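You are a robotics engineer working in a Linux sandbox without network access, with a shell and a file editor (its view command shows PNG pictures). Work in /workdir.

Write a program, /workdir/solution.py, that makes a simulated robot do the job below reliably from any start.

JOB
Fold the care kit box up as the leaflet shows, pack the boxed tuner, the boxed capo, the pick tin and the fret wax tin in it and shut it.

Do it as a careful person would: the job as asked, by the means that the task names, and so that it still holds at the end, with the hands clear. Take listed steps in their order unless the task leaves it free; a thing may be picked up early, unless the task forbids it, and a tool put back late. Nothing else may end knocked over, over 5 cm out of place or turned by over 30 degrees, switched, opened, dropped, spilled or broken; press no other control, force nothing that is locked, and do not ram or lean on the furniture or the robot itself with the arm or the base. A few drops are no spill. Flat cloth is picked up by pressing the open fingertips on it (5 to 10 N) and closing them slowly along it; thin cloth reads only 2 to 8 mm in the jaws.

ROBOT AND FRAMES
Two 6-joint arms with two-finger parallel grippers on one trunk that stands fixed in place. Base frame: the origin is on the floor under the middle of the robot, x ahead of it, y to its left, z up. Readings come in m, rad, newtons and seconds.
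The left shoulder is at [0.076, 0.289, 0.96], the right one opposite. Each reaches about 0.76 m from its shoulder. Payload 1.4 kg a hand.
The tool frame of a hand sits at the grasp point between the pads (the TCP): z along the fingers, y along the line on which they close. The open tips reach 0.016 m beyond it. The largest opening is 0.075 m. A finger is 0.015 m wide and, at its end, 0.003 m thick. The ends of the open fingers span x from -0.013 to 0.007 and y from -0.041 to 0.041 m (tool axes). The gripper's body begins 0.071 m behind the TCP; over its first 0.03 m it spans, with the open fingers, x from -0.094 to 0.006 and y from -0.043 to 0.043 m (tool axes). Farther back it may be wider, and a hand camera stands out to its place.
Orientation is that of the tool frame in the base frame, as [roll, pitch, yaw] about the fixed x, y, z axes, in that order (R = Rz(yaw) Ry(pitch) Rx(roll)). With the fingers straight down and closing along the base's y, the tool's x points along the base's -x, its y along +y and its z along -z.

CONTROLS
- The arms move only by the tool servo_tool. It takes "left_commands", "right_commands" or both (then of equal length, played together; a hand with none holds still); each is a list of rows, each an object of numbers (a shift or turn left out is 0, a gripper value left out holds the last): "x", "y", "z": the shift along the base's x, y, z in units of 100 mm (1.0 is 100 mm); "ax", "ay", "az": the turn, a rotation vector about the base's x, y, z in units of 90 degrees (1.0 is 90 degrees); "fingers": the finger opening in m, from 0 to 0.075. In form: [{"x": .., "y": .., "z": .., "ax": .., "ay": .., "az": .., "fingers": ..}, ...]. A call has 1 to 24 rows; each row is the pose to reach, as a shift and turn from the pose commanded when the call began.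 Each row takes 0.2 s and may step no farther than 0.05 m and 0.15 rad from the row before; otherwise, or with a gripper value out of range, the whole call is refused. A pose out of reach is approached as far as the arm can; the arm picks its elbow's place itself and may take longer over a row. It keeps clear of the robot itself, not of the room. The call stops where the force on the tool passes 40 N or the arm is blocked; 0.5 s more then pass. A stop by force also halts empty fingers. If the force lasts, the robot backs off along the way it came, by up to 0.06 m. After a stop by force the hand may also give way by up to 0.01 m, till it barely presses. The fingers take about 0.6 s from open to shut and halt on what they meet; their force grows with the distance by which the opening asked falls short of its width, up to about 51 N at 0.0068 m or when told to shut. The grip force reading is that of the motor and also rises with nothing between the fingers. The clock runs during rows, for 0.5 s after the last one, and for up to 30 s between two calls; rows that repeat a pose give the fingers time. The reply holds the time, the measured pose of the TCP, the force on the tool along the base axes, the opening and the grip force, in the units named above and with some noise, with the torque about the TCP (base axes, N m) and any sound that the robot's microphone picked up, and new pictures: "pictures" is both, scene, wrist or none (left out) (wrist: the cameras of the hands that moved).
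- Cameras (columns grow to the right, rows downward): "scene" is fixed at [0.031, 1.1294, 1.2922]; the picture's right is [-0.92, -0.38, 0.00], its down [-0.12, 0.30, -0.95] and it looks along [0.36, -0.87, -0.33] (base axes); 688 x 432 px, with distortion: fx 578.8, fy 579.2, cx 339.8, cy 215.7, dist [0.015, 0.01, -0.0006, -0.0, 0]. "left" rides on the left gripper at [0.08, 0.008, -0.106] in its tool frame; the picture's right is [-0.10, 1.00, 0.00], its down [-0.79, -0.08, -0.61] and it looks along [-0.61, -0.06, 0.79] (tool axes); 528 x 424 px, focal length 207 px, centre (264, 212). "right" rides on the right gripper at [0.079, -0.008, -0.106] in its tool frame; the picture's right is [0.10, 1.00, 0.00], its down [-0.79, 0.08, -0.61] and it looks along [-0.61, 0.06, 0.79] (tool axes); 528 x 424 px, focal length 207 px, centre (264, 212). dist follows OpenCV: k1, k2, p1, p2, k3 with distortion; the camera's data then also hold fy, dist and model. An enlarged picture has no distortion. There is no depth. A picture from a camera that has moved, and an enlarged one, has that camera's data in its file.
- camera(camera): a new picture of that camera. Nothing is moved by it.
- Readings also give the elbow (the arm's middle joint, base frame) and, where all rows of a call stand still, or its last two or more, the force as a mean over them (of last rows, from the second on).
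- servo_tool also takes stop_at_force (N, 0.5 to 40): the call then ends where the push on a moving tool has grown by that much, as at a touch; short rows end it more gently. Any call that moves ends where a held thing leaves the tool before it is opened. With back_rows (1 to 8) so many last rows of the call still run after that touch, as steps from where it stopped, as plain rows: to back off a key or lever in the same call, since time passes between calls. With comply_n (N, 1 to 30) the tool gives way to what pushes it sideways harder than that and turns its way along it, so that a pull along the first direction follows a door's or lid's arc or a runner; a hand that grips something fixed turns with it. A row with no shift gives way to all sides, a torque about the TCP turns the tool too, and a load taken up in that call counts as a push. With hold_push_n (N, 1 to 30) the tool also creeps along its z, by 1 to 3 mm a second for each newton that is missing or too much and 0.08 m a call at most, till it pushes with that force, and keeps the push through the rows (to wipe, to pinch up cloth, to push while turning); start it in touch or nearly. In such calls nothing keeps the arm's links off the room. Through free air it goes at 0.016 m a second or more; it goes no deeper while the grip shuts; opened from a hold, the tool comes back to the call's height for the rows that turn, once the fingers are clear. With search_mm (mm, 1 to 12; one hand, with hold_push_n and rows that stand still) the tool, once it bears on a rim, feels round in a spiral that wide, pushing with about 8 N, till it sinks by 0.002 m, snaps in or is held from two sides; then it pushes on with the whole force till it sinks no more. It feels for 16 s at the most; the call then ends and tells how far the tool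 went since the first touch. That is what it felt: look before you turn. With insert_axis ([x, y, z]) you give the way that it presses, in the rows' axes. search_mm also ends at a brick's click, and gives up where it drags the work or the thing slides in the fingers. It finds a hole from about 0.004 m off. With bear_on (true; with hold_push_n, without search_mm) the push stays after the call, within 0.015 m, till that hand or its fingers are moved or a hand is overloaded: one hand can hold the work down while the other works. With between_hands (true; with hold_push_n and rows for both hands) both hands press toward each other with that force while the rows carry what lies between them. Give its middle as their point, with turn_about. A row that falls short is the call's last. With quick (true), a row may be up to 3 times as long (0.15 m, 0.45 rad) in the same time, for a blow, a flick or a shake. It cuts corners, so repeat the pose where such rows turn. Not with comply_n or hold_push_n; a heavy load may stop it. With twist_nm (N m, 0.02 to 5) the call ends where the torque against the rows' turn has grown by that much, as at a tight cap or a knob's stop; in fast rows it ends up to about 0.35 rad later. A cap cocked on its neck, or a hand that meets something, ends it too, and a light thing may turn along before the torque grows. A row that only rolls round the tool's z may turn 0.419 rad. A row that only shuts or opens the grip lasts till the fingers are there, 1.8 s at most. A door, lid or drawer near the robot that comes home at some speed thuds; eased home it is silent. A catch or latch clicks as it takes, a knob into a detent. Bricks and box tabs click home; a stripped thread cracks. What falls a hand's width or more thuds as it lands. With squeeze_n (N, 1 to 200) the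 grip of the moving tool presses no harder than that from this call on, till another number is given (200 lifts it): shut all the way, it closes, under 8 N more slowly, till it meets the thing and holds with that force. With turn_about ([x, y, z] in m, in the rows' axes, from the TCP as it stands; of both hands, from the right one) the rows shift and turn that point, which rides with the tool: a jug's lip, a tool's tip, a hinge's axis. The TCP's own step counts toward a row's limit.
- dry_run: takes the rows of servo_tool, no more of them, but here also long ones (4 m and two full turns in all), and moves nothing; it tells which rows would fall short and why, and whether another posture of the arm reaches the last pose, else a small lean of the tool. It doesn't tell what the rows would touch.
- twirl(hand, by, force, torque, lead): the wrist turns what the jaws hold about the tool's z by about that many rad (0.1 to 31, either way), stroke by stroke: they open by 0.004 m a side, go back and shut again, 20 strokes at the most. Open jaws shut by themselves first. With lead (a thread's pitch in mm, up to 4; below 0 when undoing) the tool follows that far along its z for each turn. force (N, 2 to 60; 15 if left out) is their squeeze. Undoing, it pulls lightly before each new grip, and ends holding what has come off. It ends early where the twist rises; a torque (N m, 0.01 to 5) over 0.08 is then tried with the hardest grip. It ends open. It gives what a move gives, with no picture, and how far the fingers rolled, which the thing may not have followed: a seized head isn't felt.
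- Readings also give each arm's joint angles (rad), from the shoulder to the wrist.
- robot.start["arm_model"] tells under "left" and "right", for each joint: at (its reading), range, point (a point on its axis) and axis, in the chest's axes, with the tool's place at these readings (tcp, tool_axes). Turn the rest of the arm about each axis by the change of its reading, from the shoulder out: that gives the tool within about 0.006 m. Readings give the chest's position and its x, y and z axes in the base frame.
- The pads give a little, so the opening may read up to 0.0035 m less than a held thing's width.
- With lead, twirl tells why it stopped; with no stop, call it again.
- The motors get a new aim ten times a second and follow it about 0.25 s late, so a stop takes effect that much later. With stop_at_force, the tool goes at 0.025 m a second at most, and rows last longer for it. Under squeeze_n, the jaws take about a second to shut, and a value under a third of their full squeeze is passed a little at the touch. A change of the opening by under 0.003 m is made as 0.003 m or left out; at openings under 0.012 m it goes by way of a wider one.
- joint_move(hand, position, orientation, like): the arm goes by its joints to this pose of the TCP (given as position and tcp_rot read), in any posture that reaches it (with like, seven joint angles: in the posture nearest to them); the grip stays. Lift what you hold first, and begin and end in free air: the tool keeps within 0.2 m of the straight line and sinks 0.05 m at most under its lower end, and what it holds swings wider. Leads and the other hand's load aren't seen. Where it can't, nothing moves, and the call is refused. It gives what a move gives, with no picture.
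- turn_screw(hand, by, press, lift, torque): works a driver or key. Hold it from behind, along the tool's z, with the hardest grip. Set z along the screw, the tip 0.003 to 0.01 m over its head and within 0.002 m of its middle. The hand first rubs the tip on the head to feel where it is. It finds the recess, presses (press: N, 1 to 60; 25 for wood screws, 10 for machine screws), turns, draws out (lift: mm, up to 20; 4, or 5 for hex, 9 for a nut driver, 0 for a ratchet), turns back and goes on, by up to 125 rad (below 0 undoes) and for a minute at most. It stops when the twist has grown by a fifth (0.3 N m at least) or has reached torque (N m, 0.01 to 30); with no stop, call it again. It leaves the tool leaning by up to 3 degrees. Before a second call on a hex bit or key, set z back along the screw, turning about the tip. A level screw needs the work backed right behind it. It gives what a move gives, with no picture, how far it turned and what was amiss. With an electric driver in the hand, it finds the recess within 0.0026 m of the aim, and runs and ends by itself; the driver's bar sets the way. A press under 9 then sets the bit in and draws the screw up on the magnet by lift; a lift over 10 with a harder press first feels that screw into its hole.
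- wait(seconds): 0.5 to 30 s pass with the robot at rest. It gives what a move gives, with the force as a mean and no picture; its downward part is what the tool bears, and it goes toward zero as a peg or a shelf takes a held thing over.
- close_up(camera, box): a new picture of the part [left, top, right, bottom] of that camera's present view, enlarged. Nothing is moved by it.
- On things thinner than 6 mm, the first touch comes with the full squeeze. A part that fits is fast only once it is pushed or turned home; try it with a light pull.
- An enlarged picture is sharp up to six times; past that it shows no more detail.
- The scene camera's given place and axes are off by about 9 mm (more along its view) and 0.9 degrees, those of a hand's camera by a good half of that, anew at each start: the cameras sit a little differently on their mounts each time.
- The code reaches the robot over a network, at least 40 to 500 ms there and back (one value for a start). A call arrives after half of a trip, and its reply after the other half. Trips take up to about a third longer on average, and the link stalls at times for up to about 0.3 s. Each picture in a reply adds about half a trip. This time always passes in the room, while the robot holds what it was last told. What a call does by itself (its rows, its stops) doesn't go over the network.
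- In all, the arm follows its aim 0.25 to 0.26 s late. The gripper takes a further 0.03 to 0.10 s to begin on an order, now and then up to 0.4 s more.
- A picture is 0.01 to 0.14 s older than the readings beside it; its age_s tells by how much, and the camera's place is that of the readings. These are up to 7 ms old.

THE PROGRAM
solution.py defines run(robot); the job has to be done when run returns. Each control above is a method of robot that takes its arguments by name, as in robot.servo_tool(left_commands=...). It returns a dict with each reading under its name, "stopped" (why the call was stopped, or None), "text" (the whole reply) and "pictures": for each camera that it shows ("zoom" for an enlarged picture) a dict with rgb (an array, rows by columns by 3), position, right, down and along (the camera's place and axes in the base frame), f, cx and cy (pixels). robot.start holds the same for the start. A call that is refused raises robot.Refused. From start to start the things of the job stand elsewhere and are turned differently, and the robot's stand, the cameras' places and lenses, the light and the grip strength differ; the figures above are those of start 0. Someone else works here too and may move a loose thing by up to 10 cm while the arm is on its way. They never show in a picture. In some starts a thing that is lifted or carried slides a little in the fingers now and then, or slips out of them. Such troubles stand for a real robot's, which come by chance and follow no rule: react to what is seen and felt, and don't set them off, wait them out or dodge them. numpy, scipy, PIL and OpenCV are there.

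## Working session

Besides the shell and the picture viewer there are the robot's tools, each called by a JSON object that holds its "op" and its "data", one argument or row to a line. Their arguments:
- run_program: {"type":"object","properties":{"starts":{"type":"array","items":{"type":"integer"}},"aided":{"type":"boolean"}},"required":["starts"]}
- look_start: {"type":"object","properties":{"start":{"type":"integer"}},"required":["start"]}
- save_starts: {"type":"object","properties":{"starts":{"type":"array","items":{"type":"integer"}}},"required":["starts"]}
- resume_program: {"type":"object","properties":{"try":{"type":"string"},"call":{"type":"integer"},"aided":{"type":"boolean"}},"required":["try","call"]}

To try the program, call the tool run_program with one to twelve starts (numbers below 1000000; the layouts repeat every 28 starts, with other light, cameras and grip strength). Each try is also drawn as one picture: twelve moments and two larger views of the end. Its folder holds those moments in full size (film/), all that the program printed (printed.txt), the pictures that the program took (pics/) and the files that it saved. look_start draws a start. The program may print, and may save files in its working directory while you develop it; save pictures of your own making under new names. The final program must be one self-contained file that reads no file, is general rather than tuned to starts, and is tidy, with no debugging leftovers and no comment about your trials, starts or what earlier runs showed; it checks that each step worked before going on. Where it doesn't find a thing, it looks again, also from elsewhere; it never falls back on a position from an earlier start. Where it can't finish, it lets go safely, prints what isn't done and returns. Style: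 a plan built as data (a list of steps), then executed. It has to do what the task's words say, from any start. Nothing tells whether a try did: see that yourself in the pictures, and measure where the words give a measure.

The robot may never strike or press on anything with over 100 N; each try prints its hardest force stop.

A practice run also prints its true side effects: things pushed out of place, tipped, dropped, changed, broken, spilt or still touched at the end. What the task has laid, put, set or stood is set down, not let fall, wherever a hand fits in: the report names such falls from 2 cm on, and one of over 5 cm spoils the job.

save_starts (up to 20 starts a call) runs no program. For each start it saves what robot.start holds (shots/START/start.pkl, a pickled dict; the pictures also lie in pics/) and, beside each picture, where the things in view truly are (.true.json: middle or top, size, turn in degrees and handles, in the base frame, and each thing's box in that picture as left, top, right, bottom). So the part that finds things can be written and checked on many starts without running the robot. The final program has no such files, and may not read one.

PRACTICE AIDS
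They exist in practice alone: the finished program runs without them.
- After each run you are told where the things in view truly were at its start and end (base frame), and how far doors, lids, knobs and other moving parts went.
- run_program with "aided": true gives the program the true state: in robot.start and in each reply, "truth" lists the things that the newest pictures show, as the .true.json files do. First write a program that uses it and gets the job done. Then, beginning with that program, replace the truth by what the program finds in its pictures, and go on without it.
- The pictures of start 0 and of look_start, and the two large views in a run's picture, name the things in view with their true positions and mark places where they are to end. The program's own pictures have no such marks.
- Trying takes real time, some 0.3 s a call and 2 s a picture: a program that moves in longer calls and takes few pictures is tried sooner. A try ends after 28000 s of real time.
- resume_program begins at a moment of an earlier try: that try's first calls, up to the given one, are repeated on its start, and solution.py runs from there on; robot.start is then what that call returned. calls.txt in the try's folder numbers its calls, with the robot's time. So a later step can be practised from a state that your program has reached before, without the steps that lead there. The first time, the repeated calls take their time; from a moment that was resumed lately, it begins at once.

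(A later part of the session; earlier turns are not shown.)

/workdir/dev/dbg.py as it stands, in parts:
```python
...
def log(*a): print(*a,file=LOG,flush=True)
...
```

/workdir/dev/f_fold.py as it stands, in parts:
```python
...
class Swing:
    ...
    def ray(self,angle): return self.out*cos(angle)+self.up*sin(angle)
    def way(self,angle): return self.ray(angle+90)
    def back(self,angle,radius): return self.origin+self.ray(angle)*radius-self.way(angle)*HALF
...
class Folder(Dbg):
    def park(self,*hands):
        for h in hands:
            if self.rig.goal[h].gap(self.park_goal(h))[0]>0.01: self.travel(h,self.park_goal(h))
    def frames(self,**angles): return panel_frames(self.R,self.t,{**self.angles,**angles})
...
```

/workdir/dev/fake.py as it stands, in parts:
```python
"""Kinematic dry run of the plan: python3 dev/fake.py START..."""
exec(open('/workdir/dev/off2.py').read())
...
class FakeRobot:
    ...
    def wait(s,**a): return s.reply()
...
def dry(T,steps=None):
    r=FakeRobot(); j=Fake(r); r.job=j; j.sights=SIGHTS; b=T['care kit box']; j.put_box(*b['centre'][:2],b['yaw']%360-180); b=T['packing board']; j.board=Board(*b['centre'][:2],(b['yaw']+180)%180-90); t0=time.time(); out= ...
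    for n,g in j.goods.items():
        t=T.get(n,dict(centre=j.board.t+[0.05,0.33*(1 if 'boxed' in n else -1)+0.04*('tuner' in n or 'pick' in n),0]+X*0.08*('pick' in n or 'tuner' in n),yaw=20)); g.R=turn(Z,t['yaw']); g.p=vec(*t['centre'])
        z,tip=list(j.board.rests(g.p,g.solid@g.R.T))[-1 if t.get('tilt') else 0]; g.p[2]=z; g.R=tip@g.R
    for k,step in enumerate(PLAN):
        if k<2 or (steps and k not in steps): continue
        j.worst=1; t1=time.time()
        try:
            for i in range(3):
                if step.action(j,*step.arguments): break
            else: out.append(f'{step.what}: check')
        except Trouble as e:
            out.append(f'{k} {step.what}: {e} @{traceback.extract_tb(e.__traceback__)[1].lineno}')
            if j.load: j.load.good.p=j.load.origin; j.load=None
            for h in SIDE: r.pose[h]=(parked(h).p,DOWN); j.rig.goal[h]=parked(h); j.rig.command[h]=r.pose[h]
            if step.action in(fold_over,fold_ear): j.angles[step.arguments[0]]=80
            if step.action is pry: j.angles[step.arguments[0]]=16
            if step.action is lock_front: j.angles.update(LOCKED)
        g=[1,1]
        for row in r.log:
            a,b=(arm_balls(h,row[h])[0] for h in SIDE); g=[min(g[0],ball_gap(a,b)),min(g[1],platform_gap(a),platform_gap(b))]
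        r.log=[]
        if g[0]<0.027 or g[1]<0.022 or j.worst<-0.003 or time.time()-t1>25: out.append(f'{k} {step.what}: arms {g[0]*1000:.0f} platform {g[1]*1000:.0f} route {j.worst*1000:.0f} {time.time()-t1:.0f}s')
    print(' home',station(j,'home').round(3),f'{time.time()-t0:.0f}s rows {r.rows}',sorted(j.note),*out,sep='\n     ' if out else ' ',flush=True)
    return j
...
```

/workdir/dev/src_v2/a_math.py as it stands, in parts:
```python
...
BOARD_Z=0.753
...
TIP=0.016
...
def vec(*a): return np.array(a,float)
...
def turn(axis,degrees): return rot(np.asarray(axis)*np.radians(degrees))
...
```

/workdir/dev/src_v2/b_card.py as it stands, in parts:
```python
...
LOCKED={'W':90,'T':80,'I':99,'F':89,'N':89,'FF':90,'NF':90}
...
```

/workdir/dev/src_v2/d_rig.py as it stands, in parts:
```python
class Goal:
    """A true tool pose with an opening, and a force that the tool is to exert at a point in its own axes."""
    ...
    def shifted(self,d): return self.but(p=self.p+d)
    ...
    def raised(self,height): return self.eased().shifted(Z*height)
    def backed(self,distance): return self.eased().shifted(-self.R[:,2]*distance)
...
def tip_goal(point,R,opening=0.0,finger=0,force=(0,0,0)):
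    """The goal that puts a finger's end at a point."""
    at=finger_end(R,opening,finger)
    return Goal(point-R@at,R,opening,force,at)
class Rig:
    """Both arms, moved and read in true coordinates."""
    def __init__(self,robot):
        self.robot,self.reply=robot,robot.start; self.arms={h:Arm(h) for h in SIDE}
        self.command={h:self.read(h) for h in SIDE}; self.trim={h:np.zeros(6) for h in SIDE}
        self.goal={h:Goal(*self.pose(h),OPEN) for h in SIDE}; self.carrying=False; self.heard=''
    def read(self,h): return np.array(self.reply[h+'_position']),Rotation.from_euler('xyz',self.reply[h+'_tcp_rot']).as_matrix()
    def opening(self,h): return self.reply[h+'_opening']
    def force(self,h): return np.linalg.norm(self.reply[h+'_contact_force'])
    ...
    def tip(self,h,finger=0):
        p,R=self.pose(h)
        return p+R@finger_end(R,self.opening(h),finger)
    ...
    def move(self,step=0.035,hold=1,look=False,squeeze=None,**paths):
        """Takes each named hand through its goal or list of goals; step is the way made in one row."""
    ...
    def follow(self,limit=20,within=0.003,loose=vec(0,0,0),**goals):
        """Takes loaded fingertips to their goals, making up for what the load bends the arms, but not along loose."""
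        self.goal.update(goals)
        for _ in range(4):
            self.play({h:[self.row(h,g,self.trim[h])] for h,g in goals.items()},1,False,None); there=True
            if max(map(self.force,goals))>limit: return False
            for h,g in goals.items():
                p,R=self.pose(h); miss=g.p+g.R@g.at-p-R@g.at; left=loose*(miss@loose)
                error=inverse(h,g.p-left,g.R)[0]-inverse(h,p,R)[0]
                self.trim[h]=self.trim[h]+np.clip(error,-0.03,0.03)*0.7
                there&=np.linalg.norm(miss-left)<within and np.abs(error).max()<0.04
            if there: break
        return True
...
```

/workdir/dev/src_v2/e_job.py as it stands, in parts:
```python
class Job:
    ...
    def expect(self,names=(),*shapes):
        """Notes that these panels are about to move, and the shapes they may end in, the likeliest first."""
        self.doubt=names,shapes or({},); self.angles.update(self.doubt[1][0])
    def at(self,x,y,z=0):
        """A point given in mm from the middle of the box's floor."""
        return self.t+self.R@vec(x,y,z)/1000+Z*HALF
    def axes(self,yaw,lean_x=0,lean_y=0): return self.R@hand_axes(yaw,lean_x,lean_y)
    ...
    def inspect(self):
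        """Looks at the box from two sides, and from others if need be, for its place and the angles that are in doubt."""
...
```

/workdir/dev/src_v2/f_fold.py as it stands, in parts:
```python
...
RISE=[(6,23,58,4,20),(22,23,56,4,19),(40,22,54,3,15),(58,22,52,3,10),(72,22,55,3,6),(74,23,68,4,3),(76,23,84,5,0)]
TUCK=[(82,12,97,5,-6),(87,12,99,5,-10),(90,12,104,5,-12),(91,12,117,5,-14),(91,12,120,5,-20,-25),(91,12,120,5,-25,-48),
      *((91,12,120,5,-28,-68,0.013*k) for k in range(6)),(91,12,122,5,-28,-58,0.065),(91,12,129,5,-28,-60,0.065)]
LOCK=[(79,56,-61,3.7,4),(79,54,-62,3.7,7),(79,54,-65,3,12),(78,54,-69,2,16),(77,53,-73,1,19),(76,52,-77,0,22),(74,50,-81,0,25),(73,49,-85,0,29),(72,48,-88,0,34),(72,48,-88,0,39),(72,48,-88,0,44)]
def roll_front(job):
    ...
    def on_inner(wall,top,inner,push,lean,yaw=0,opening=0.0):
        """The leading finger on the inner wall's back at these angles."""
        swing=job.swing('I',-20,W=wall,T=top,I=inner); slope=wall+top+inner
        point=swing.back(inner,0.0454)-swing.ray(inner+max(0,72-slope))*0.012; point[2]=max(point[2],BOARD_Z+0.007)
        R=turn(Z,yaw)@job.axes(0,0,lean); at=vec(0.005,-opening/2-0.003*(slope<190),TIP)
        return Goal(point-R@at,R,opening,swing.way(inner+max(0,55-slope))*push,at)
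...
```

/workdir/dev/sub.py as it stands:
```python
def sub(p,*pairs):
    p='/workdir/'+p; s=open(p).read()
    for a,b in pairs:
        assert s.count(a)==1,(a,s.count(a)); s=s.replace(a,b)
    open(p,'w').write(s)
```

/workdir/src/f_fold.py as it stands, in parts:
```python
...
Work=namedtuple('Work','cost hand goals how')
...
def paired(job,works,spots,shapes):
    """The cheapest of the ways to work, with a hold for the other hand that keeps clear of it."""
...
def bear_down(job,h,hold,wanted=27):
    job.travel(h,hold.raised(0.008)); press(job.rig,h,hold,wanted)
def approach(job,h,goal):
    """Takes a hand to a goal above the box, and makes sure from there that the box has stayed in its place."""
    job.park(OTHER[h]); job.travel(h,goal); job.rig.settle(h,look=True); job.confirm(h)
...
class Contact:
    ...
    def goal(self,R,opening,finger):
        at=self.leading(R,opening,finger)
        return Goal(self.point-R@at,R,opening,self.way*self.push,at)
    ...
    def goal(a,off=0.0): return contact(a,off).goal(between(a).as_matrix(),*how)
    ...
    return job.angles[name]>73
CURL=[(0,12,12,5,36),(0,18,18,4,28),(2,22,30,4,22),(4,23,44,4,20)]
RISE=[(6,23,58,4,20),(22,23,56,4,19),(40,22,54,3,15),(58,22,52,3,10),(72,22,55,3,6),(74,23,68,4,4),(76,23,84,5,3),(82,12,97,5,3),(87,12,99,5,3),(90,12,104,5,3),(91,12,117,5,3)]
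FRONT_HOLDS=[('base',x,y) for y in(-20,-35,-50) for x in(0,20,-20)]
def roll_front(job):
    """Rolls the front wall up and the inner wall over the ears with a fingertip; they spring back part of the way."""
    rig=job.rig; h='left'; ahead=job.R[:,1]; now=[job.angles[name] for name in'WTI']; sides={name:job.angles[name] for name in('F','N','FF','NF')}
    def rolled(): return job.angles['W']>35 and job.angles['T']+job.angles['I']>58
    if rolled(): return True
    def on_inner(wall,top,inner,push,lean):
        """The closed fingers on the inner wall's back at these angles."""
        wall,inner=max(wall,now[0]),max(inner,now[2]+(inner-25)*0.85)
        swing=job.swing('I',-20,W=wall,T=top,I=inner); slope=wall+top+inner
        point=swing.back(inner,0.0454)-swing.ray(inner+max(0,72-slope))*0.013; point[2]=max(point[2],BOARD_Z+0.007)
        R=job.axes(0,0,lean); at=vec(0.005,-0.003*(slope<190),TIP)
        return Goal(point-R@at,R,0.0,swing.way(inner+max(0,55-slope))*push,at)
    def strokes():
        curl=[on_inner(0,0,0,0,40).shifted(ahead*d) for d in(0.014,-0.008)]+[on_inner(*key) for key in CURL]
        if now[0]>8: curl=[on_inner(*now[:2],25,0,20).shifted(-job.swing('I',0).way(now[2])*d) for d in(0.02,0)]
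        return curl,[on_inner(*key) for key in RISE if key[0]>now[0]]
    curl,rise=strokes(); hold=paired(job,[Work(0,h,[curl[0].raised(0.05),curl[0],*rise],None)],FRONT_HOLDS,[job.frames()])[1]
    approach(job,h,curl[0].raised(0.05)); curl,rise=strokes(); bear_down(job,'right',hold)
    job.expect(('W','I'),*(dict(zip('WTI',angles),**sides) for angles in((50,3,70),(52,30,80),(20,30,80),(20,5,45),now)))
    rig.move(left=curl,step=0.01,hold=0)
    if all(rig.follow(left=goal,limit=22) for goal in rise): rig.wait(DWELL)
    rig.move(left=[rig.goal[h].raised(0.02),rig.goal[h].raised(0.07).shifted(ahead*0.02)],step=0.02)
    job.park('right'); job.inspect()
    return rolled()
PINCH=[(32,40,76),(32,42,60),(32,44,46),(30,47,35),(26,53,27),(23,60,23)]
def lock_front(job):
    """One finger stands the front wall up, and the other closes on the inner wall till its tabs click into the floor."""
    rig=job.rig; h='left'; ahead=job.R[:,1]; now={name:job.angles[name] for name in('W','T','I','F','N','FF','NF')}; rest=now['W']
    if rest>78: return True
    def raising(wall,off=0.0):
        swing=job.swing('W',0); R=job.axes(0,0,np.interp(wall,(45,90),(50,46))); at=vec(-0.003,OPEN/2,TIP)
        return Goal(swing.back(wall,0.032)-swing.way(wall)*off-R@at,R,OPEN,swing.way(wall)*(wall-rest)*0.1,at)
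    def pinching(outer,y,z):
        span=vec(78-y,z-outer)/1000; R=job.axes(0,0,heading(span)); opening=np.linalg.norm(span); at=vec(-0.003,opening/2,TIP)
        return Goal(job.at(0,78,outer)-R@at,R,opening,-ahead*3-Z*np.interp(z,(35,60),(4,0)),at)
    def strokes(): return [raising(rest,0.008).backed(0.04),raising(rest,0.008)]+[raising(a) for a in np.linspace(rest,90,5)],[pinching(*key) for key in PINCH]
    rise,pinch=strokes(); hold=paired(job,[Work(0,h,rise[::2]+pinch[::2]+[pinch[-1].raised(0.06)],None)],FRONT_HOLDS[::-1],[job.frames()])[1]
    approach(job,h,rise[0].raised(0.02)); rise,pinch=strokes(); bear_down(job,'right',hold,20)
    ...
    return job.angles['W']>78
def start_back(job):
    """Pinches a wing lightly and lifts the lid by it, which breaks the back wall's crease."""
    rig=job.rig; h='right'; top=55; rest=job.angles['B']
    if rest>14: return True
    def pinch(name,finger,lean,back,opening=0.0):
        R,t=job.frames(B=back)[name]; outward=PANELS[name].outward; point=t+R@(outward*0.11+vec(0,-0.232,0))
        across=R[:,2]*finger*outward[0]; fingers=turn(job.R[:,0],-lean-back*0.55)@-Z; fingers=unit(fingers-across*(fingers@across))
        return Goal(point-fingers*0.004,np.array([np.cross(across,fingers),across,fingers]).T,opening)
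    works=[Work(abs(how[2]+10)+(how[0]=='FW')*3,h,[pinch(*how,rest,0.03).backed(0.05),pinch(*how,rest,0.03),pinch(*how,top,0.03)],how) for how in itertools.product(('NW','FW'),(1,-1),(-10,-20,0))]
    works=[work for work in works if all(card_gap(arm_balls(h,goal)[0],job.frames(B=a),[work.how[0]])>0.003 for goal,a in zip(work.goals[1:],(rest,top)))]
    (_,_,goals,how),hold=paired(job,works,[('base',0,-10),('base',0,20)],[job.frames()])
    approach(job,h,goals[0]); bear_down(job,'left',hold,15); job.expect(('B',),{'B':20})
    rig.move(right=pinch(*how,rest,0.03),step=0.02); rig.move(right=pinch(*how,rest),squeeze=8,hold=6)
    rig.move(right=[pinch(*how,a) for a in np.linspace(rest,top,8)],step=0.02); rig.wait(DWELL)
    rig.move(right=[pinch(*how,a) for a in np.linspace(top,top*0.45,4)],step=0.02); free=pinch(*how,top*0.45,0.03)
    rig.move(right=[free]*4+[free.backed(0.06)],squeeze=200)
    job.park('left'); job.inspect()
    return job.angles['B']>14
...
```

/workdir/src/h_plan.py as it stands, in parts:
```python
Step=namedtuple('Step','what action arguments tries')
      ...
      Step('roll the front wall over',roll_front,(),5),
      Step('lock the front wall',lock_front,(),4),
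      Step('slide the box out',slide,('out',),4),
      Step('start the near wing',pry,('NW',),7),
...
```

{"op": "resume_program", "data": {
  "try": "090_start2",
  "call": 376,
  "aided": true
}}

```text
start 2: the program ran to its end; ended at 1156 s after 95 calls; force stops 1, the hardest at 40 N; side effects: none; picture: runs/091_start2/film.png
truly, at the start (base frame, m): care kit box middle [0.434, -0.042, 0.754], turned -179.0 degrees; boxed tuner middle [0.517, 0.292, 0.764], turned -43.0 degrees; care kit box inside top [0.435, -0.044, 0.756], turned -179.0 degrees; boxed capo middle [0.418, 0.317, 0.758], turned -43.0 degrees; pick tin middle [0.567, -0.355, 0.761], turned 9.0 degrees; fret wax tin middle [0.496, -0.499, 0.755], turned 2.0 degrees; care kit box right back ear middle [0.325, -0.143, 0.754], turned to 0.0 degrees (shut 90.0, open 0.0); care kit box right lid wing middle [0.336, -0.242, 0.754], turned to 0.0 degrees (shut 90.0, open 0.0); care kit box back wall middle [0.435, -0.143, 0.754], turned to -0.0 degrees (shut 90.0, open 0.0); care kit box lid middle [0.436, -0.238, 0.754], turned to 0.0 degrees (shut 90.0, open 0.0); packing board middle [0.435, -0.089, 0.746], turned -89.0 degrees; care kit box right side middle [0.324, -0.043, 0.754], turned to 0.0 degrees (shut 90.0, open 0.0); care kit box right front ear middle [0.323, 0.059, 0.754], turned to -0.0 degrees (shut 90.0, open 0.0); care kit box lid flap middle [0.437, -0.329, 0.754], turned to 0.0 degrees (shut 90.0, open 0.0); care kit box left lid wing middle [0.537, -0.24, 0.754], turned to 0.0 degrees (shut 90.0, open 0.0); care kit box left back ear middle [0.546, -0.141, 0.754], turned to 0.0 degrees (shut 90.0, open 0.0)
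truly, at the end (base frame, m): care kit box middle [0.387, 0.024, 0.754], turned -178.0 degrees; boxed tuner middle [0.337, 0.386, 0.751], turned 30.0 degrees; care kit box inside top [0.387, 0.023, 0.756], turned -178.0 degrees; boxed capo middle [0.418, 0.32, 0.758], turned -43.0 degrees; pick tin middle [0.434, -0.437, 0.761], turned -111.0 degrees; fret wax tin middle [0.494, -0.505, 0.749], turned 7.0 degrees; care kit box lid flap middle [0.396, -0.263, 0.755], turned to 0.1 degrees (shut 90.0, open 0.0); care kit box right lid wing middle [0.293, -0.178, 0.755], turned to 0.2 degrees (shut 90.0, open 0.0); care kit box lid middle [0.393, -0.172, 0.754], turned to -0.0 degrees (shut 90.0, open 0.0); care kit box wall top middle [0.383, 0.129, 0.797], turned to 34.0 degrees (shut 90.0, open 0.0); care kit box inner wall middle [0.384, 0.107, 0.807], turned to 75.4 degrees (shut 90.0, open 0.0); care kit box left lid wing middle [0.494, -0.172, 0.755], turned to 0.2 degrees (shut 90.0, open 0.0); care kit box front wall middle [0.384, 0.115, 0.774], turned to 53.6 degrees (shut 90.0, open 0.0); care kit box right front ear middle [0.323, 0.1, 0.783], turned to 81.2 degrees (shut 90.0, open 0.0); white plug middle [0.595, 0.571, 0.745], turned 165.0 degrees; care kit box left front ear middle [0.446, 0.102, 0.783], turned to 84.4 degrees (shut 90.0, open 0.0)
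truly, parts that move: care kit box right back ear turns from 90 (shut) to 0 (open) degrees: 0 at the start, 0 to 84.2 on the way, 84.1 at the end; care kit box right lid wing turns from 90 (shut) to 0 (open) degrees: 0 at the start, 0 to 0.3 on the way, 0.2 at the end; care kit box back wall turns from 90 (shut) to 0 (open) degrees: -0 at the start, -0 to 0.3 on the way, 0 at the end; care kit box lid turns from 90 (shut) to 0 (open) degrees: 0 at the start, 0 to 0 on the way, -0 at the end; care kit box right side turns from 90 (shut) to 0 (open) degrees: 0 at the start, 0 to 88 on the way, 81.3 at the end; care kit box right front ear turns from 90 (shut) to 0 (open) degrees: -0 at the start, -0 to 104.8 on the way, 81.2 at the end; care kit box lid flap turns from 90 (shut) to 0 (open) degrees: 0 at the start, 0 to 0.2 on the way, 0.1 at the end; care kit box left lid wing turns from 90 (shut) to 0 (open) degrees: 0 at the start, 0 to 0.2 on the way, 0.2 at the end
lock the front wall: stopped in row 4 (left hand): the force on the tool passed its limit at 40 N (the readings are from after the stop); the commanded pose is now the measured one
FAILED 17 lock the front wall
steps 17 calls 469 135s ['lock the front wall x2']
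```

```bash
cd /workdir && cut -c1-150 runs/091_start2/log.txt | grep -E '   s |TROUBLE|measure|^1|click'
```

```text
17 lock the front wall call 376 0s
   s 387 risen W=90 T=2 I=70 tip [-2. 51. 59.] [-4.  2. -0.] o74.9 g0 
   s 389 pinch W=85 T=2 I=69 tip [ 1. 80. 33.] [0. 3. 3.] o58.1 g1 
   s 391 pinch W=92 T=2 I=73 tip [ 1. 75. 34.] [ 3.  2. -2.] o45.2 g0 
   s 393 pinch W=93 T=7 I=80 tip [ 1. 74. 39.] [-2.  5.  8.] o37.2 g0 
   s 395 pinch W=93 T=6 I=84 tip [ 1. 74. 46.] [ 1. 10. 26.] o32.7 g8 
   s 397 pinch W=93 T=2 I=93 tip [-2. 75. 44.] [ 1.  8. 29.] o30.0 g28 
   s 399 pinch W=92 T=-0 I=99 tip [-2. 76. 44.] [ 2.  7. 32.] o27.4 g41 
   s 401 shut22 W=92 T=1 I=102 tip [-2. 64. 43.] [ 3.  3. 32.] o25.8 g18 
   s 403 shut50 W=90 T=6 I=134 tip [-2. 66. 43.] [ 1.  5. 36.] o20.1 g52 
  TROUBLE 404 Trouble('stopped in row 4 (left hand): the force on the tool passed its limit at 40 N (the readings are from after the stop); the comman
  412 measure True [-1, -3, 0] W=50/53 T=21/2 I=63/76 [390.0, 27.0, 2.0] WRONG
   s 424 risen W=88 T=2 I=76 tip [-2. 52. 57.] [-0.  2. -3.] o74.9 g0 
   s 426 pinch W=84 T=2 I=76 tip [ 0. 81. 31.] [0. 2. 3.] o58.1 g0 
   s 428 pinch W=91 T=2 I=76 tip [ 1. 75. 29.] [ 0.  3. -1.] o45.2 g1 
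   s 430 pinch W=92 T=7 I=83 tip [ 1. 74. 35.] [-2.  8. 12.] o37.2 g0 
   s 432 pinch W=92 T=6 I=92 tip [ 0. 74. 38.] [ 2. 10. 28.] o33.4 g9 
   s 434 pinch W=90 T=16 I=117 tip [-1. 74. 29.] [ 2.  6. 20.] o26.2 g5 
   s 436 pinch W=90 T=26 I=120 tip [-1. 75. 27.] [ 4.  3. 23.] o20.9 g25 
   s 438 shut22 W=90 T=46 I=124 tip [-0. 68. 21.] [ 5. -0. 16.] o12.9 g15 
   s 440 shut50 W=91 T=57 I=122 tip [ 1. 72. 19.] [ 3. -2. 16.] o8.0 g52 
   s 442 rock6 W=91 T=59 I=120 tip [-0. 70. 19.] [ 3.  6. 21.] o8.7 g52 
   s 444 rock12 W=91 T=61 I=119 tip [ 0. 71. 18.] [ 1.  6. 20.] o11.4 g52 
   s 446 rock18 W=91 T=62 I=118 tip [ 0. 73. 18.] [ 0.  8. 19.] o14.1 g52 
   s 448 rock24 W=91 T=62 I=118 tip [ 0. 74. 18.] [ 7.  2. 19.] o16.7 g52 
   s 450 rock12 W=91 T=58 I=121 tip [-0. 72. 18.] [ 3.  1. 21.] o11.4 g52 
   s 452 rock0 W=91 T=58 I=121 tip [-0. 72. 17.] [ 5. -5. 20.] o8.4 g52 
   s 454 rock-8 W=90 T=56 I=120 tip [ 0. 73. 17.] [ 4. -8. 18.] o10.6 g52 
   s 456 sq25 W=90 T=60 I=120 tip [-0. 71. 17.] [-2.  0. 11.] o8.7 g23 
   s 458 sq15 W=90 T=60 I=120 tip [ 0. 73. 17.] [-1.  0. 10.] o8.7 g16 
   s 460 sq9 W=90 T=60 I=119 tip [-0. 72. 17.] [ 1. -0. 12.] o8.7 g11 
   s 462 sq5 W=90 T=60 I=119 tip [ 0. 72. 16.] [-2.  2.  9.] o9.1 g6 
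  469 measure True [0, 0, 0] W=53/54 T=49/34 I=61/75 [391.0, 27.0, 2.0] WRONG
```

```bash
cd /workdir && python3 - <<'E'
from PIL import Image
ims=[Image.open(f'/workdir/runs/091_start2/x_{n}.jpg').convert('RGB').crop((130,0,370,330)).resize((480,660),Image.LANCZOS) for n in(393,395,399,403)]
m=Image.new('RGB',(1920,660))
for i,im in enumerate(ims): m.paste(im,(480*i,0))
m.save('/tmp/m.png')
E
grep -E '# (39[0-9]|40[0-3]) ' runs/091_start2/log.txt | cut -c1-90
```

```text
    # 390 servo l5 [382, 94, 819] F[3, 2, -2] o45  
    # 392 servo l5 [381, 89, 818] F[-2, 5, 8] o37  
    # 394 servo l5 [380, 86, 818] F[1, 10, 26] o33  
    # 396 servo l4 [378, 86, 814] F[1, 8, 29] o30  
    # 398 servo l3 [377, 88, 812] F[2, 7, 32] o27  
    # 400 servo l7 [377, 90, 811] F[3, 3, 32] o26  
    # 402 servo l5 [377, 93, 810] F[1, 5, 36] o20  
```

View /tmp/m.png

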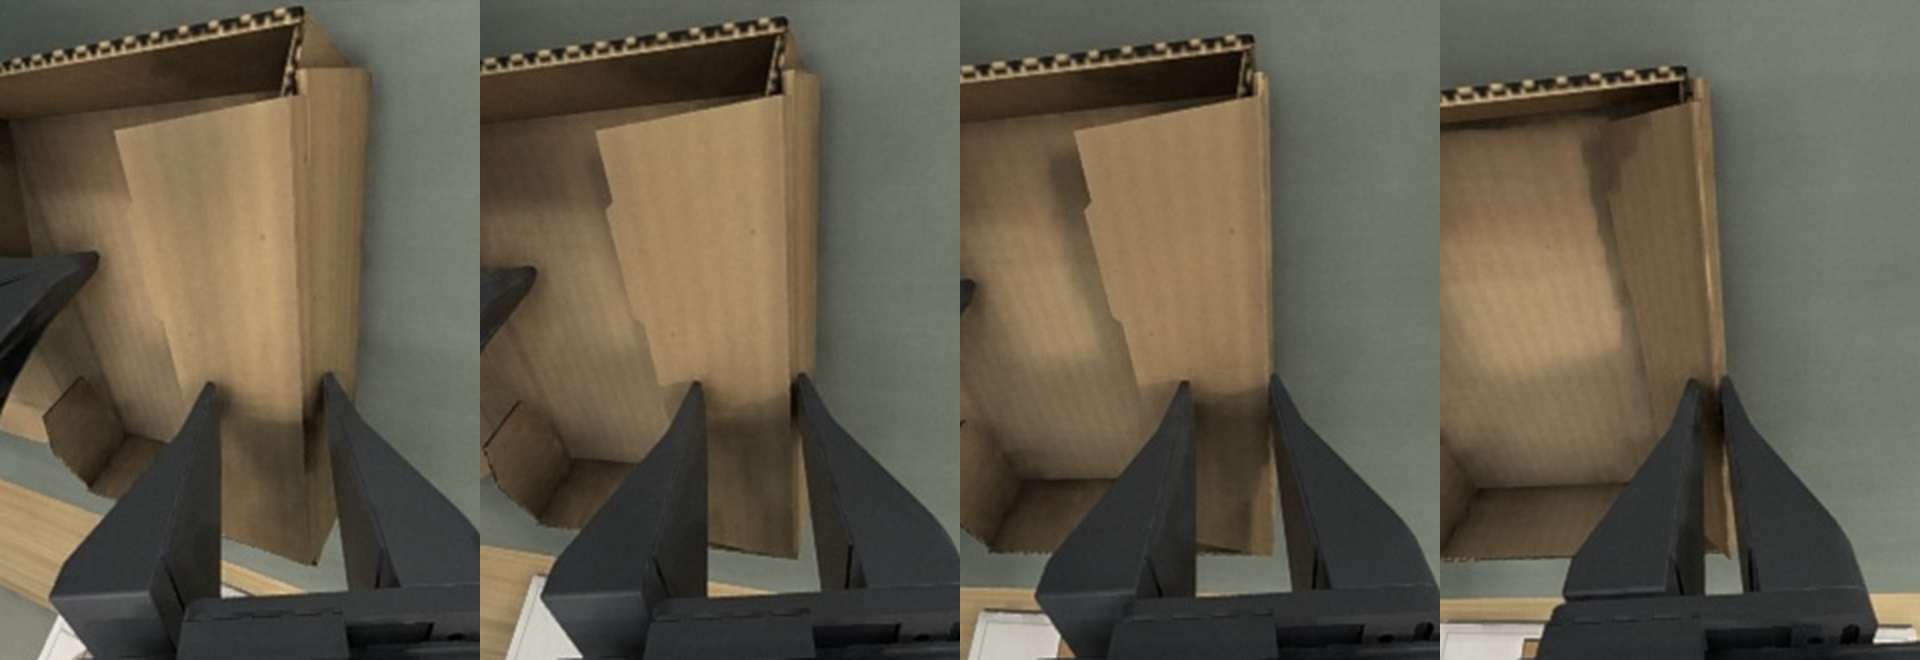

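```bash
cd /workdir && python3 - <<'E'
exec(open('/workdir/dev/sub.py').read())
s=open('src/f_fold.py').read()
a=s.index("CURL=["); b=s.index("def start_back")
s=s[:a]+'''CURL=[(0,12,12,5,36),(0,18,18,4,28),(2,22,30,4,22),(4,23,44,4,20)]
RISE=[(6,23,58,4,20),(22,23,56,4,19),(40,22,54,3,15),(58,22,52,3,10),(72,22,55,3,6),(74,23,68,4,3),(76,23,84,5,0)]
TUCK=[(82,12,97,5,-6),(87,12,99,5,-10),(90,12,104,5,-12)]
DRAG=[(93,51),(83,53),(73,53),(64,52),(57,47),(51,40)]
TWIST=[(91,12,117,5,-14),(91,12,120,5,-20,-25),(91,12,120,5,-25,-48),*((91,12,120,5,-28,-68,0.013*k) for k in range(6)),(91,12,122,5,-28,-58,0.065),(91,12,129,5,-28,-60,0.065)]
LOCK=[(79,56,-61,3.7,4),(79,54,-62,3.7,7),(79,54,-65,3,12),(78,54,-69,2,16),(77,53,-73,1,19),(76,52,-77,0,22),(74,50,-81,0,25),(73,49,-85,0,29),(72,48,-88,0,34),(72,48,-88,0,39),(72,48,-88,0,44)]
def roll_front(job):
    """Rolls the front wall up and over the ears with one finger; the other finger then presses its tabs home."""
    rig=job.rig; h='left'; ahead=job.R[:,1]; now=[job.angles[name] for name in'WTI']; sides={name:job.angles[name] for name in('F','N','FF','NF')}
    if now[0]>78: return True
    def on_inner(wall,top,inner,push,lean,yaw=0,opening=0.0,within=0.012):
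        """The leading finger on the inner wall's back at these angles, so far within its edge."""
        swing=job.swing('I',-20,W=wall,T=top,I=inner); slope=wall+top+inner
        point=swing.back(inner,0.0454)-swing.ray(inner+max(0,72-slope))*within; point[2]=max(point[2],BOARD_Z+0.007)
        R=turn(Z,yaw)@job.axes(0,0,lean); at=vec(0.005,-opening/2-0.003*(slope<190),TIP)
        return Goal(point-R@at,R,opening,swing.way(inner+max(0,55-slope))*push,at)
    def on_top(y,z,yaw,out,down):
        """The other finger on the wall's top."""
        R=turn(Z,yaw)@job.axes(0,0,-28); at=vec(-0.003,0.0325,TIP)
        return Goal(job.at(37,y,z)-R@at,R,0.065,ahead*out-Z*down,at)
    def strokes():
        """The way in, the way up with the floor held, and the way over the ears; a sprung wall is dragged by its top."""
        if now[0]>35 and sum(now)>110:
            first=on_inner(*now,0,8,within=0.035); drag=[tip_goal(job.at(-20,y,z),job.axes(0,0,(y-66)/4),force=-Z*6-ahead*3) for y,z in DRAG]
            return [first.shifted(-job.swing('I',0).way(now[2])*d) for d in(0.02,0)],drag[:4],drag[4:]
        def bent(wall,top,inner,*more): return on_inner(max(wall,now[0]),top,max(inner,min(84,now[2]+(inner-27)*0.85)),*more)
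        curl=[on_inner(0,0,0,0,40).shifted(ahead*d) for d in(0.014,-0.008)]+[bent(*key) for key in CURL]
        if now[0]>8: curl=[on_inner(*now,0,20).shifted(-job.swing('I',0).way(now[2])*d) for d in(0.02,0)]
        return curl,[bent(*key) for key in RISE if key[0]>now[0]-20],[on_inner(*key) for key in TUCK]
    curl,rise,tuck=strokes()
    hold=paired(job,[Work(0,h,[curl[0].raised(0.05),curl[0],*rise],None)],[('base',x,y) for y in(-20,-35,-50) for x in(0,20,-20)],[job.frames()])[1]
    later=paired(job,[Work(0,h,[*tuck,*(on_inner(*key) for key in TWIST),on_top(*LOCK[-1])],None)],[('L',-20,-170),('L',-20,-240)],[job.frames()])[1]
    approach(job,h,curl[0].raised(0.05)); curl,rise,tuck=strokes(); tuck+=[on_inner(*key) for key in TWIST]; bear_down(job,'right',hold)
    sprung=[dict(zip('WTI',angles),**sides) for angles in((52,30,80),(46,1,72),(20,30,80),(20,5,45),now)]
    job.expect(('W','I'),*sprung,LOCKED); rig.move(left=curl,step=0.01,hold=0); rising=all(rig.follow(left=goal) for goal in rise)
    rig.move(right=hold.backed(0.09)); bear_down(job,'right',later,20); rig.heard=''
    if rising and all(rig.follow(left=goal,limit=27) for goal in tuck):
        for key in LOCK:
            if not rig.follow(left=on_top(*key),limit=36,loose=Z) or rig.heard.count('click')>1 or rig.tip(h,1)[2]<job.t[2]+0.041: break
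        rig.wait(2); rig.move(left=[goal.raised(0.004) for goal in tuck[:-3:-1]],step=0.008,hold=0)
    rig.move(left=rig.goal[h].raised(0.07),step=0.02)
    if 'click' in rig.heard: job.expect(('W','I'),LOCKED,*sprung)
    job.park('right'); job.inspect()
    return job.angles['W']>78
'''+s[b:]
open('src/f_fold.py','w').write(s)
sub('src/h_plan.py',("      Step('lock the front wall',lock_front,(),4),\n",""))
sub('dev/fake.py',("if step.action is lock_front: j.angles.update(LOCKED)","if step.action is roll_front: j.angles.update(LOCKED)"))
sub('src/d_rig.py',("self.trim[h]=self.trim[h]+np.clip(error,-0.03,0.03)*0.7","self.trim[h]=np.clip(self.trim[h]+np.clip(error,-0.03,0.03)*0.7,-TRIM,TRIM)"),
("class Rig:","TRIM=vec(0.04,0.04,0.04,0.08,0.11,0.11)\nclass Rig:"))
E
./mk "FWATCH='W T I';STOP=17;PLAN[16]=PLAN[16]._replace(tries=2)" 090_start2 "17:FIRST=16;first_try(16,LOCK=LOCK[:5])" 089_start5 16 089_start10 16
```

```text
resume 090_start2 call 376
resume 089_start5 call 314
resume 089_start10 call 292
```

{"op": "resume_program", "data": {
  "try": "090_start2",
  "call": 376,
  "aided": true
}}

```text
start 2: the program ran to its end; ended at 1122 s after 67 calls; force stops 0; side effects: none; picture: runs/092_start2/film.png
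truly, at the start (base frame, m): care kit box middle [0.434, -0.042, 0.754], turned -179.0 degrees; boxed tuner middle [0.517, 0.292, 0.764], turned -43.0 degrees; care kit box inside top [0.435, -0.044, 0.756], turned -179.0 degrees; boxed capo middle [0.418, 0.317, 0.758], turned -43.0 degrees; pick tin middle [0.567, -0.355, 0.761], turned 9.0 degrees; fret wax tin middle [0.496, -0.499, 0.755], turned 2.0 degrees; care kit box right back ear middle [0.325, -0.143, 0.754], turned to 0.0 degrees (shut 90.0, open 0.0); care kit box right lid wing middle [0.336, -0.242, 0.754], turned to 0.0 degrees (shut 90.0, open 0.0); care kit box back wall middle [0.435, -0.143, 0.754], turned to -0.0 degrees (shut 90.0, open 0.0); care kit box lid middle [0.436, -0.238, 0.754], turned to 0.0 degrees (shut 90.0, open 0.0); packing board middle [0.435, -0.089, 0.746], turned -89.0 degrees; care kit box right side middle [0.324, -0.043, 0.754], turned to 0.0 degrees (shut 90.0, open 0.0); care kit box right front ear middle [0.323, 0.059, 0.754], turned to -0.0 degrees (shut 90.0, open 0.0); care kit box lid flap middle [0.437, -0.329, 0.754], turned to 0.0 degrees (shut 90.0, open 0.0); care kit box left lid wing middle [0.537, -0.24, 0.754], turned to 0.0 degrees (shut 90.0, open 0.0); care kit box left back ear middle [0.546, -0.141, 0.754], turned to 0.0 degrees (shut 90.0, open 0.0)
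truly, at the end (base frame, m): care kit box middle [0.39, 0.031, 0.755], turned -179.0 degrees; boxed tuner middle [0.337, 0.386, 0.751], turned 30.0 degrees; care kit box inside top [0.39, 0.03, 0.756], turned -179.0 degrees; boxed capo middle [0.418, 0.32, 0.758], turned -43.0 degrees; pick tin middle [0.434, -0.436, 0.761], turned -111.0 degrees; fret wax tin middle [0.495, -0.505, 0.749], turned 2.0 degrees; care kit box lid flap middle [0.397, -0.256, 0.755], turned to 0.2 degrees (shut 90.0, open 0.0); care kit box right lid wing middle [0.294, -0.17, 0.755], turned to 0.2 degrees (shut 90.0, open 0.0); care kit box wall top middle [0.387, 0.139, 0.796], turned to 2.0 degrees (shut 90.0, open 0.0); care kit box inner wall middle [0.387, 0.127, 0.818], turned to 69.6 degrees (shut 90.0, open 0.0); care kit box lid middle [0.395, -0.165, 0.754], turned to 0.0 degrees (shut 90.0, open 0.0); care kit box front wall middle [0.388, 0.122, 0.774], turned to 53.0 degrees (shut 90.0, open 0.0); care kit box right front ear middle [0.325, 0.108, 0.783], turned to 80.9 degrees (shut 90.0, open 0.0); care kit box left lid wing middle [0.495, -0.165, 0.755], turned to 0.2 degrees (shut 90.0, open 0.0); care kit box left front ear middle [0.45, 0.109, 0.783], turned to 84.5 degrees (shut 90.0, open 0.0); packing board middle [0.435, -0.088, 0.746], turned -89.0 degrees
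truly, parts that move: care kit box right back ear turns from 90 (shut) to 0 (open) degrees: 0 at the start, 0 to 84.1 on the way, 76.7 at the end; care kit box right lid wing turns from 90 (shut) to 0 (open) degrees: 0 at the start, 0 to 0.2 on the way, 0.2 at the end; care kit box back wall turns from 90 (shut) to 0 (open) degrees: -0 at the start, -0 to 0.1 on the way, -0 at the end; care kit box lid turns from 90 (shut) to 0 (open) degrees: 0 at the start, 0 to 0 on the way, 0 at the end; care kit box right side turns from 90 (shut) to 0 (open) degrees: 0 at the start, 0 to 84.6 on the way, 79.7 at the end; care kit box right front ear turns from 90 (shut) to 0 (open) degrees: -0 at the start, -0 to 115.7 on the way, 80.9 at the end; care kit box lid flap turns from 90 (shut) to 0 (open) degrees: 0 at the start, 0 to 0.2 on the way, 0.2 at the end; care kit box left lid wing turns from 90 (shut) to 0 (open) degrees: 0 at the start, 0 to 0.2 on the way, 0.2 at the end
FAILED 16 roll the front wall over
steps 16 calls 439 85s ['roll the front wall over x2']
```

```bash
cd /workdir && cut -c1-120 runs/092_start2/log.txt | grep -E '   f |TROUBLE|measure|^1|click'
```

```text
16 roll the front wall over call 376 0s
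   f 386 l True W=65 T=5 I=97 want [-20.  93.  51.] is [-18.  91.  52.] [-1.  4.  8.] [391.  31.] -178.0
   f 388 l True W=74 T=6 I=96 want [-20.  83.  53.] is [-18.  82.  54.] [-0.  4. 10.] [391.  31.] -178.0
   f 391 l True W=86 T=6 I=94 want [-20.  73.  53.] is [-19.  71.  54.] [ 1.  2. 14.] [391.  31.] -178.0
   f 393 l True W=92 T=6 I=92 want [-20.  64.  52.] is [-19.  64.  54.] [ 2.  3. 16.] [391.  31.] -178.0
   f 401 l False W=92 T=8 I=92 want [-20.  57.  47.] is [-23.  64.  52.] [ 5.  6. 28.] [389.  30.] -178.0
  408 measure True [-1, -2, 0] W=53/53 I=74/70 [392.0, 31.0, 2.0] 
   f 418 l True W=63 T=5 I=98 want [-20.  93.  51.] is [-18.  91.  52.] [3. 2. 8.] [391.  33.] -178.0
   f 420 l True W=72 T=5 I=97 want [-20.  83.  53.] is [-18.  82.  54.] [-1.  4.  8.] [391.  33.] -178.0
   f 422 l True W=83 T=5 I=95 want [-20.  73.  53.] is [-18.  72.  54.] [-1.  4.  8.] [391.  33.] -178.0
   f 424 l True W=92 T=6 I=93 want [-20.  64.  52.] is [-19.  63.  53.] [ 2.  4. 12.] [391.  33.] -178.0
   f 432 l False W=92 T=9 I=92 want [-20.  57.  47.] is [-23.  63.  51.] [ 4.  5. 30.] [390.  32.] -179.0
  439 measure True [-1, -2, 1] W=53/53 I=72/70 [393.0, 32.0, 1.0] 
```

```bash
cd /workdir && python3 - <<'E'
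exec(open('/workdir/dev/sub.py').read())
s=open('src/f_fold.py').read()
a=s.index("    def strokes():\n        \"\"\"The way in"); b=s.index("    curl,rise,tuck=strokes()\n    hold=")
s=s[:a]+'''    def further(wall,top,inner,*more):
        """A goal of the stroke, bent on by as much as the creases have set already, but not down into the ears."""
        wall=max(wall,now[0]); most=np.interp(wall,(58,76,90),(186,196,215))-wall-top
        return on_inner(wall,top,max(inner,min(most,now[1]+now[2]+(inner-27)*0.85)),*more)
    def strokes():
        curl=[on_inner(0,0,0,0,40).shifted(ahead*d) for d in(0.014,-0.008)]+[further(*key) for key in CURL]
        if now[0]>8: curl=[on_inner(*now,0,15).shifted(-job.swing('I',0).way(now[2])*d) for d in(0.02,0)]
        return curl,[further(*key) for key in RISE if key[0]>now[0]-20],[further(*key) for key in TUCK]
'''+s[b:]
open('src/f_fold.py','w').write(s)
sub('src/f_fold.py',("DRAG=[(93,51),(83,53),(73,53),(64,52),(57,47),(51,40)]\nTWIST=[(91,12,117,5,-14),(91,12,120,5,-20,-25),(91,12,120,5,-25,-48),*((91,12,120,5,-28,-68,0.013*k) for k in range(6)),(91,12,122,5,-28,-58,0.065),(91,12,129,5,-28,-60,0.065)]\n",""),
("TUCK=[(82,12,97,5,-6),(87,12,99,5,-10),(90,12,104,5,-12)]","TUCK=[(82,12,97,5,-6),(87,12,99,5,-10),(90,12,104,5,-12),(91,12,117,5,-14),(91,12,120,5,-20,-25),(91,12,120,5,-25,-48),\n      *((91,12,120,5,-28,-68,0.013*k) for k in range(6)),(91,12,122,5,-28,-58,0.065),(91,12,129,5,-28,-60,0.065)]"),
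("[*tuck,*(on_inner(*key) for key in TWIST),on_top(*LOCK[-1])]","[*tuck,on_top(*LOCK[-1])]"),(" tuck+=[on_inner(*key) for key in TWIST];",""),
("opening=0.0,within=0.012):","opening=0.0):"),("at these angles, so far within its edge.","at these angles."),("max(0,72-slope))*within","max(0,72-slope))*0.012"))
E
./mk "FWATCH='W T I';STOP=17;PLAN[16]=PLAN[16]._replace(tries=2)" 090_start2 "17:FIRST=16;first_try(16,LOCK=LOCK[:5])" 089_start5 16 089_start10 16
```

```text
resume 090_start2 call 376
resume 089_start5 call 314
resume 089_start10 call 292
```

{"op": "resume_program", "data": {
  "try": "090_start2",
  "call": 376,
  "aided": true
}}

```text
start 2: the program ran to its end; ended at 1134 s after 76 calls; force stops 0; side effects: none; picture: runs/093_start2/film.png
truly, at the start (base frame, m): care kit box middle [0.434, -0.042, 0.754], turned -179.0 degrees; boxed tuner middle [0.517, 0.292, 0.764], turned -43.0 degrees; care kit box inside top [0.435, -0.044, 0.756], turned -179.0 degrees; boxed capo middle [0.418, 0.317, 0.758], turned -43.0 degrees; pick tin middle [0.567, -0.355, 0.761], turned 9.0 degrees; fret wax tin middle [0.496, -0.499, 0.755], turned 2.0 degrees; care kit box right back ear middle [0.325, -0.143, 0.754], turned to 0.0 degrees (shut 90.0, open 0.0); care kit box right lid wing middle [0.336, -0.242, 0.754], turned to 0.0 degrees (shut 90.0, open 0.0); care kit box back wall middle [0.435, -0.143, 0.754], turned to -0.0 degrees (shut 90.0, open 0.0); care kit box lid middle [0.436, -0.238, 0.754], turned to 0.0 degrees (shut 90.0, open 0.0); packing board middle [0.435, -0.089, 0.746], turned -89.0 degrees; care kit box right side middle [0.324, -0.043, 0.754], turned to 0.0 degrees (shut 90.0, open 0.0); care kit box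 right front ear middle [0.323, 0.059, 0.754], turned to -0.0 degrees (shut 90.0, open 0.0); care kit box lid flap middle [0.437, -0.329, 0.754], turned to 0.0 degrees (shut 90.0, open 0.0); care kit box left lid wing middle [0.537, -0.24, 0.754], turned to 0.0 degrees (shut 90.0, open 0.0); care kit box left back ear middle [0.546, -0.141, 0.754], turned to 0.0 degrees (shut 90.0, open 0.0)
truly, at the end (base frame, m): care kit box middle [0.392, 0.031, 0.755], turned -178.0 degrees; boxed tuner middle [0.337, 0.386, 0.751], turned 30.0 degrees; care kit box inside top [0.392, 0.03, 0.756], turned -178.0 degrees; boxed capo middle [0.418, 0.32, 0.758], turned -43.0 degrees; pick tin middle [0.434, -0.436, 0.761], turned -111.0 degrees; fret wax tin middle [0.495, -0.505, 0.749], turned 7.0 degrees; care kit box lid flap middle [0.402, -0.256, 0.755], turned to 0.2 degrees (shut 90.0, open 0.0); care kit box inner wall middle [0.389, 0.132, 0.816], turned to 69.6 degrees (shut 90.0, open 0.0); care kit box right lid wing middle [0.298, -0.171, 0.755], turned to 0.2 degrees (shut 90.0, open 0.0); care kit box wall top middle [0.389, 0.142, 0.793], turned to 1.8 degrees (shut 90.0, open 0.0); care kit box lid middle [0.399, -0.165, 0.754], turned to 0.0 degrees (shut 90.0, open 0.0); care kit box front wall middle [0.389, 0.124, 0.773], turned to 48.9 degrees (shut 90.0, open 0.0); care kit box right front ear middle [0.327, 0.107, 0.783], turned to 80.9 degrees (shut 90.0, open 0.0); care kit box left lid wing middle [0.499, -0.164, 0.755], turned to 0.2 degrees (shut 90.0, open 0.0); care kit box left front ear middle [0.452, 0.109, 0.783], turned to 84.5 degrees (shut 90.0, open 0.0); packing board middle [0.435, -0.088, 0.746], turned -89.0 degrees
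truly, parts that move: care kit box right back ear turns from 90 (shut) to 0 (open) degrees: 0 at the start, 0 to 84.1 on the way, 81.3 at the end; care kit box right lid wing turns from 90 (shut) to 0 (open) degrees: 0 at the start, 0 to 0.2 on the way, 0.2 at the end; care kit box back wall turns from 90 (shut) to 0 (open) degrees: -0 at the start, -0 to 0.1 on the way, -0 at the end; care kit box lid turns from 90 (shut) to 0 (open) degrees: 0 at the start, 0 to 0 on the way, 0 at the end; care kit box right side turns from 90 (shut) to 0 (open) degrees: 0 at the start, 0 to 92.1 on the way, 79.7 at the end; care kit box right front ear turns from 90 (shut) to 0 (open) degrees: -0 at the start, -0 to 109.1 on the way, 80.9 at the end; care kit box lid flap turns from 90 (shut) to 0 (open) degrees: 0 at the start, 0 to 0.2 on the way, 0.2 at the end; care kit box left lid wing turns from 90 (shut) to 0 (open) degrees: 0 at the start, 0 to 0.2 on the way, 0.2 at the end
FAILED 16 roll the front wall over
steps 16 calls 448 98s ['roll the front wall over x2']
```

```bash
cd /workdir && cat > fl <<'E'
#!/bin/bash
grep -hE '   [fs] |TROUBLE|measure|^[0-9]|heard' /workdir/runs/$1*/log.txt | sed -E 's/want//; s/\[ */[/g; s/\.( +|\])/ /g; s/ +/ /g; s/ True//' | cut -c1-${2:-85}
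E
chmod +x fl; ./fl 093
```

```text
16 roll the front wall over call 376 0s
 f 387 l W=51 T=8 I=115 [-20 81 46 is [-24 80 47 [1 4 18 [391 31 -178.0
 f 389 l False W=51 T=8 I=115 [-20 70 47 is [-25 79 47 [-2 7 20 [391 31 -178.0
 400 measure [-1, -2, 0] W=49/49 I=73/70 [394.0, 30.0, 2.0] 
 f 411 l W=57 T=6 I=105 [-20 78 50 is [-25 74 53 [2 1 16 [393 32 -178.0
 f 416 l W=59 T=7 I=114 [-20 70 50 is [-24 75 48 [1 -3 6 [393 32 -178.0
 f 421 l W=74 T=7 I=111 [-20 58 46 is [-16 57 44 [2 -1 9 [393 32 -178.0
 f 426 l W=75 T=7 I=111 [-20 56 45 is [-16 56 44 [-2 2 11 [393 32 -178.0
 f 430 l W=75 T=7 I=111 [-20 54 44 is [-17 54 45 [0 2 15 [393 32 -178.0
 f 439 l W=78 T=7 I=112 [-20 52 41 is [-20 52 43 [8 -1 25 [392 32 -178.0
 f 441 l False W=78 T=7 I=112 [-20 48 38 is [-20 52 42 [4 -0 28 [392 32 -178.0
 448 measure [-1, -1, 0] W=49/49 I=74/70 [396.0, 33.0, 2.0] 
```

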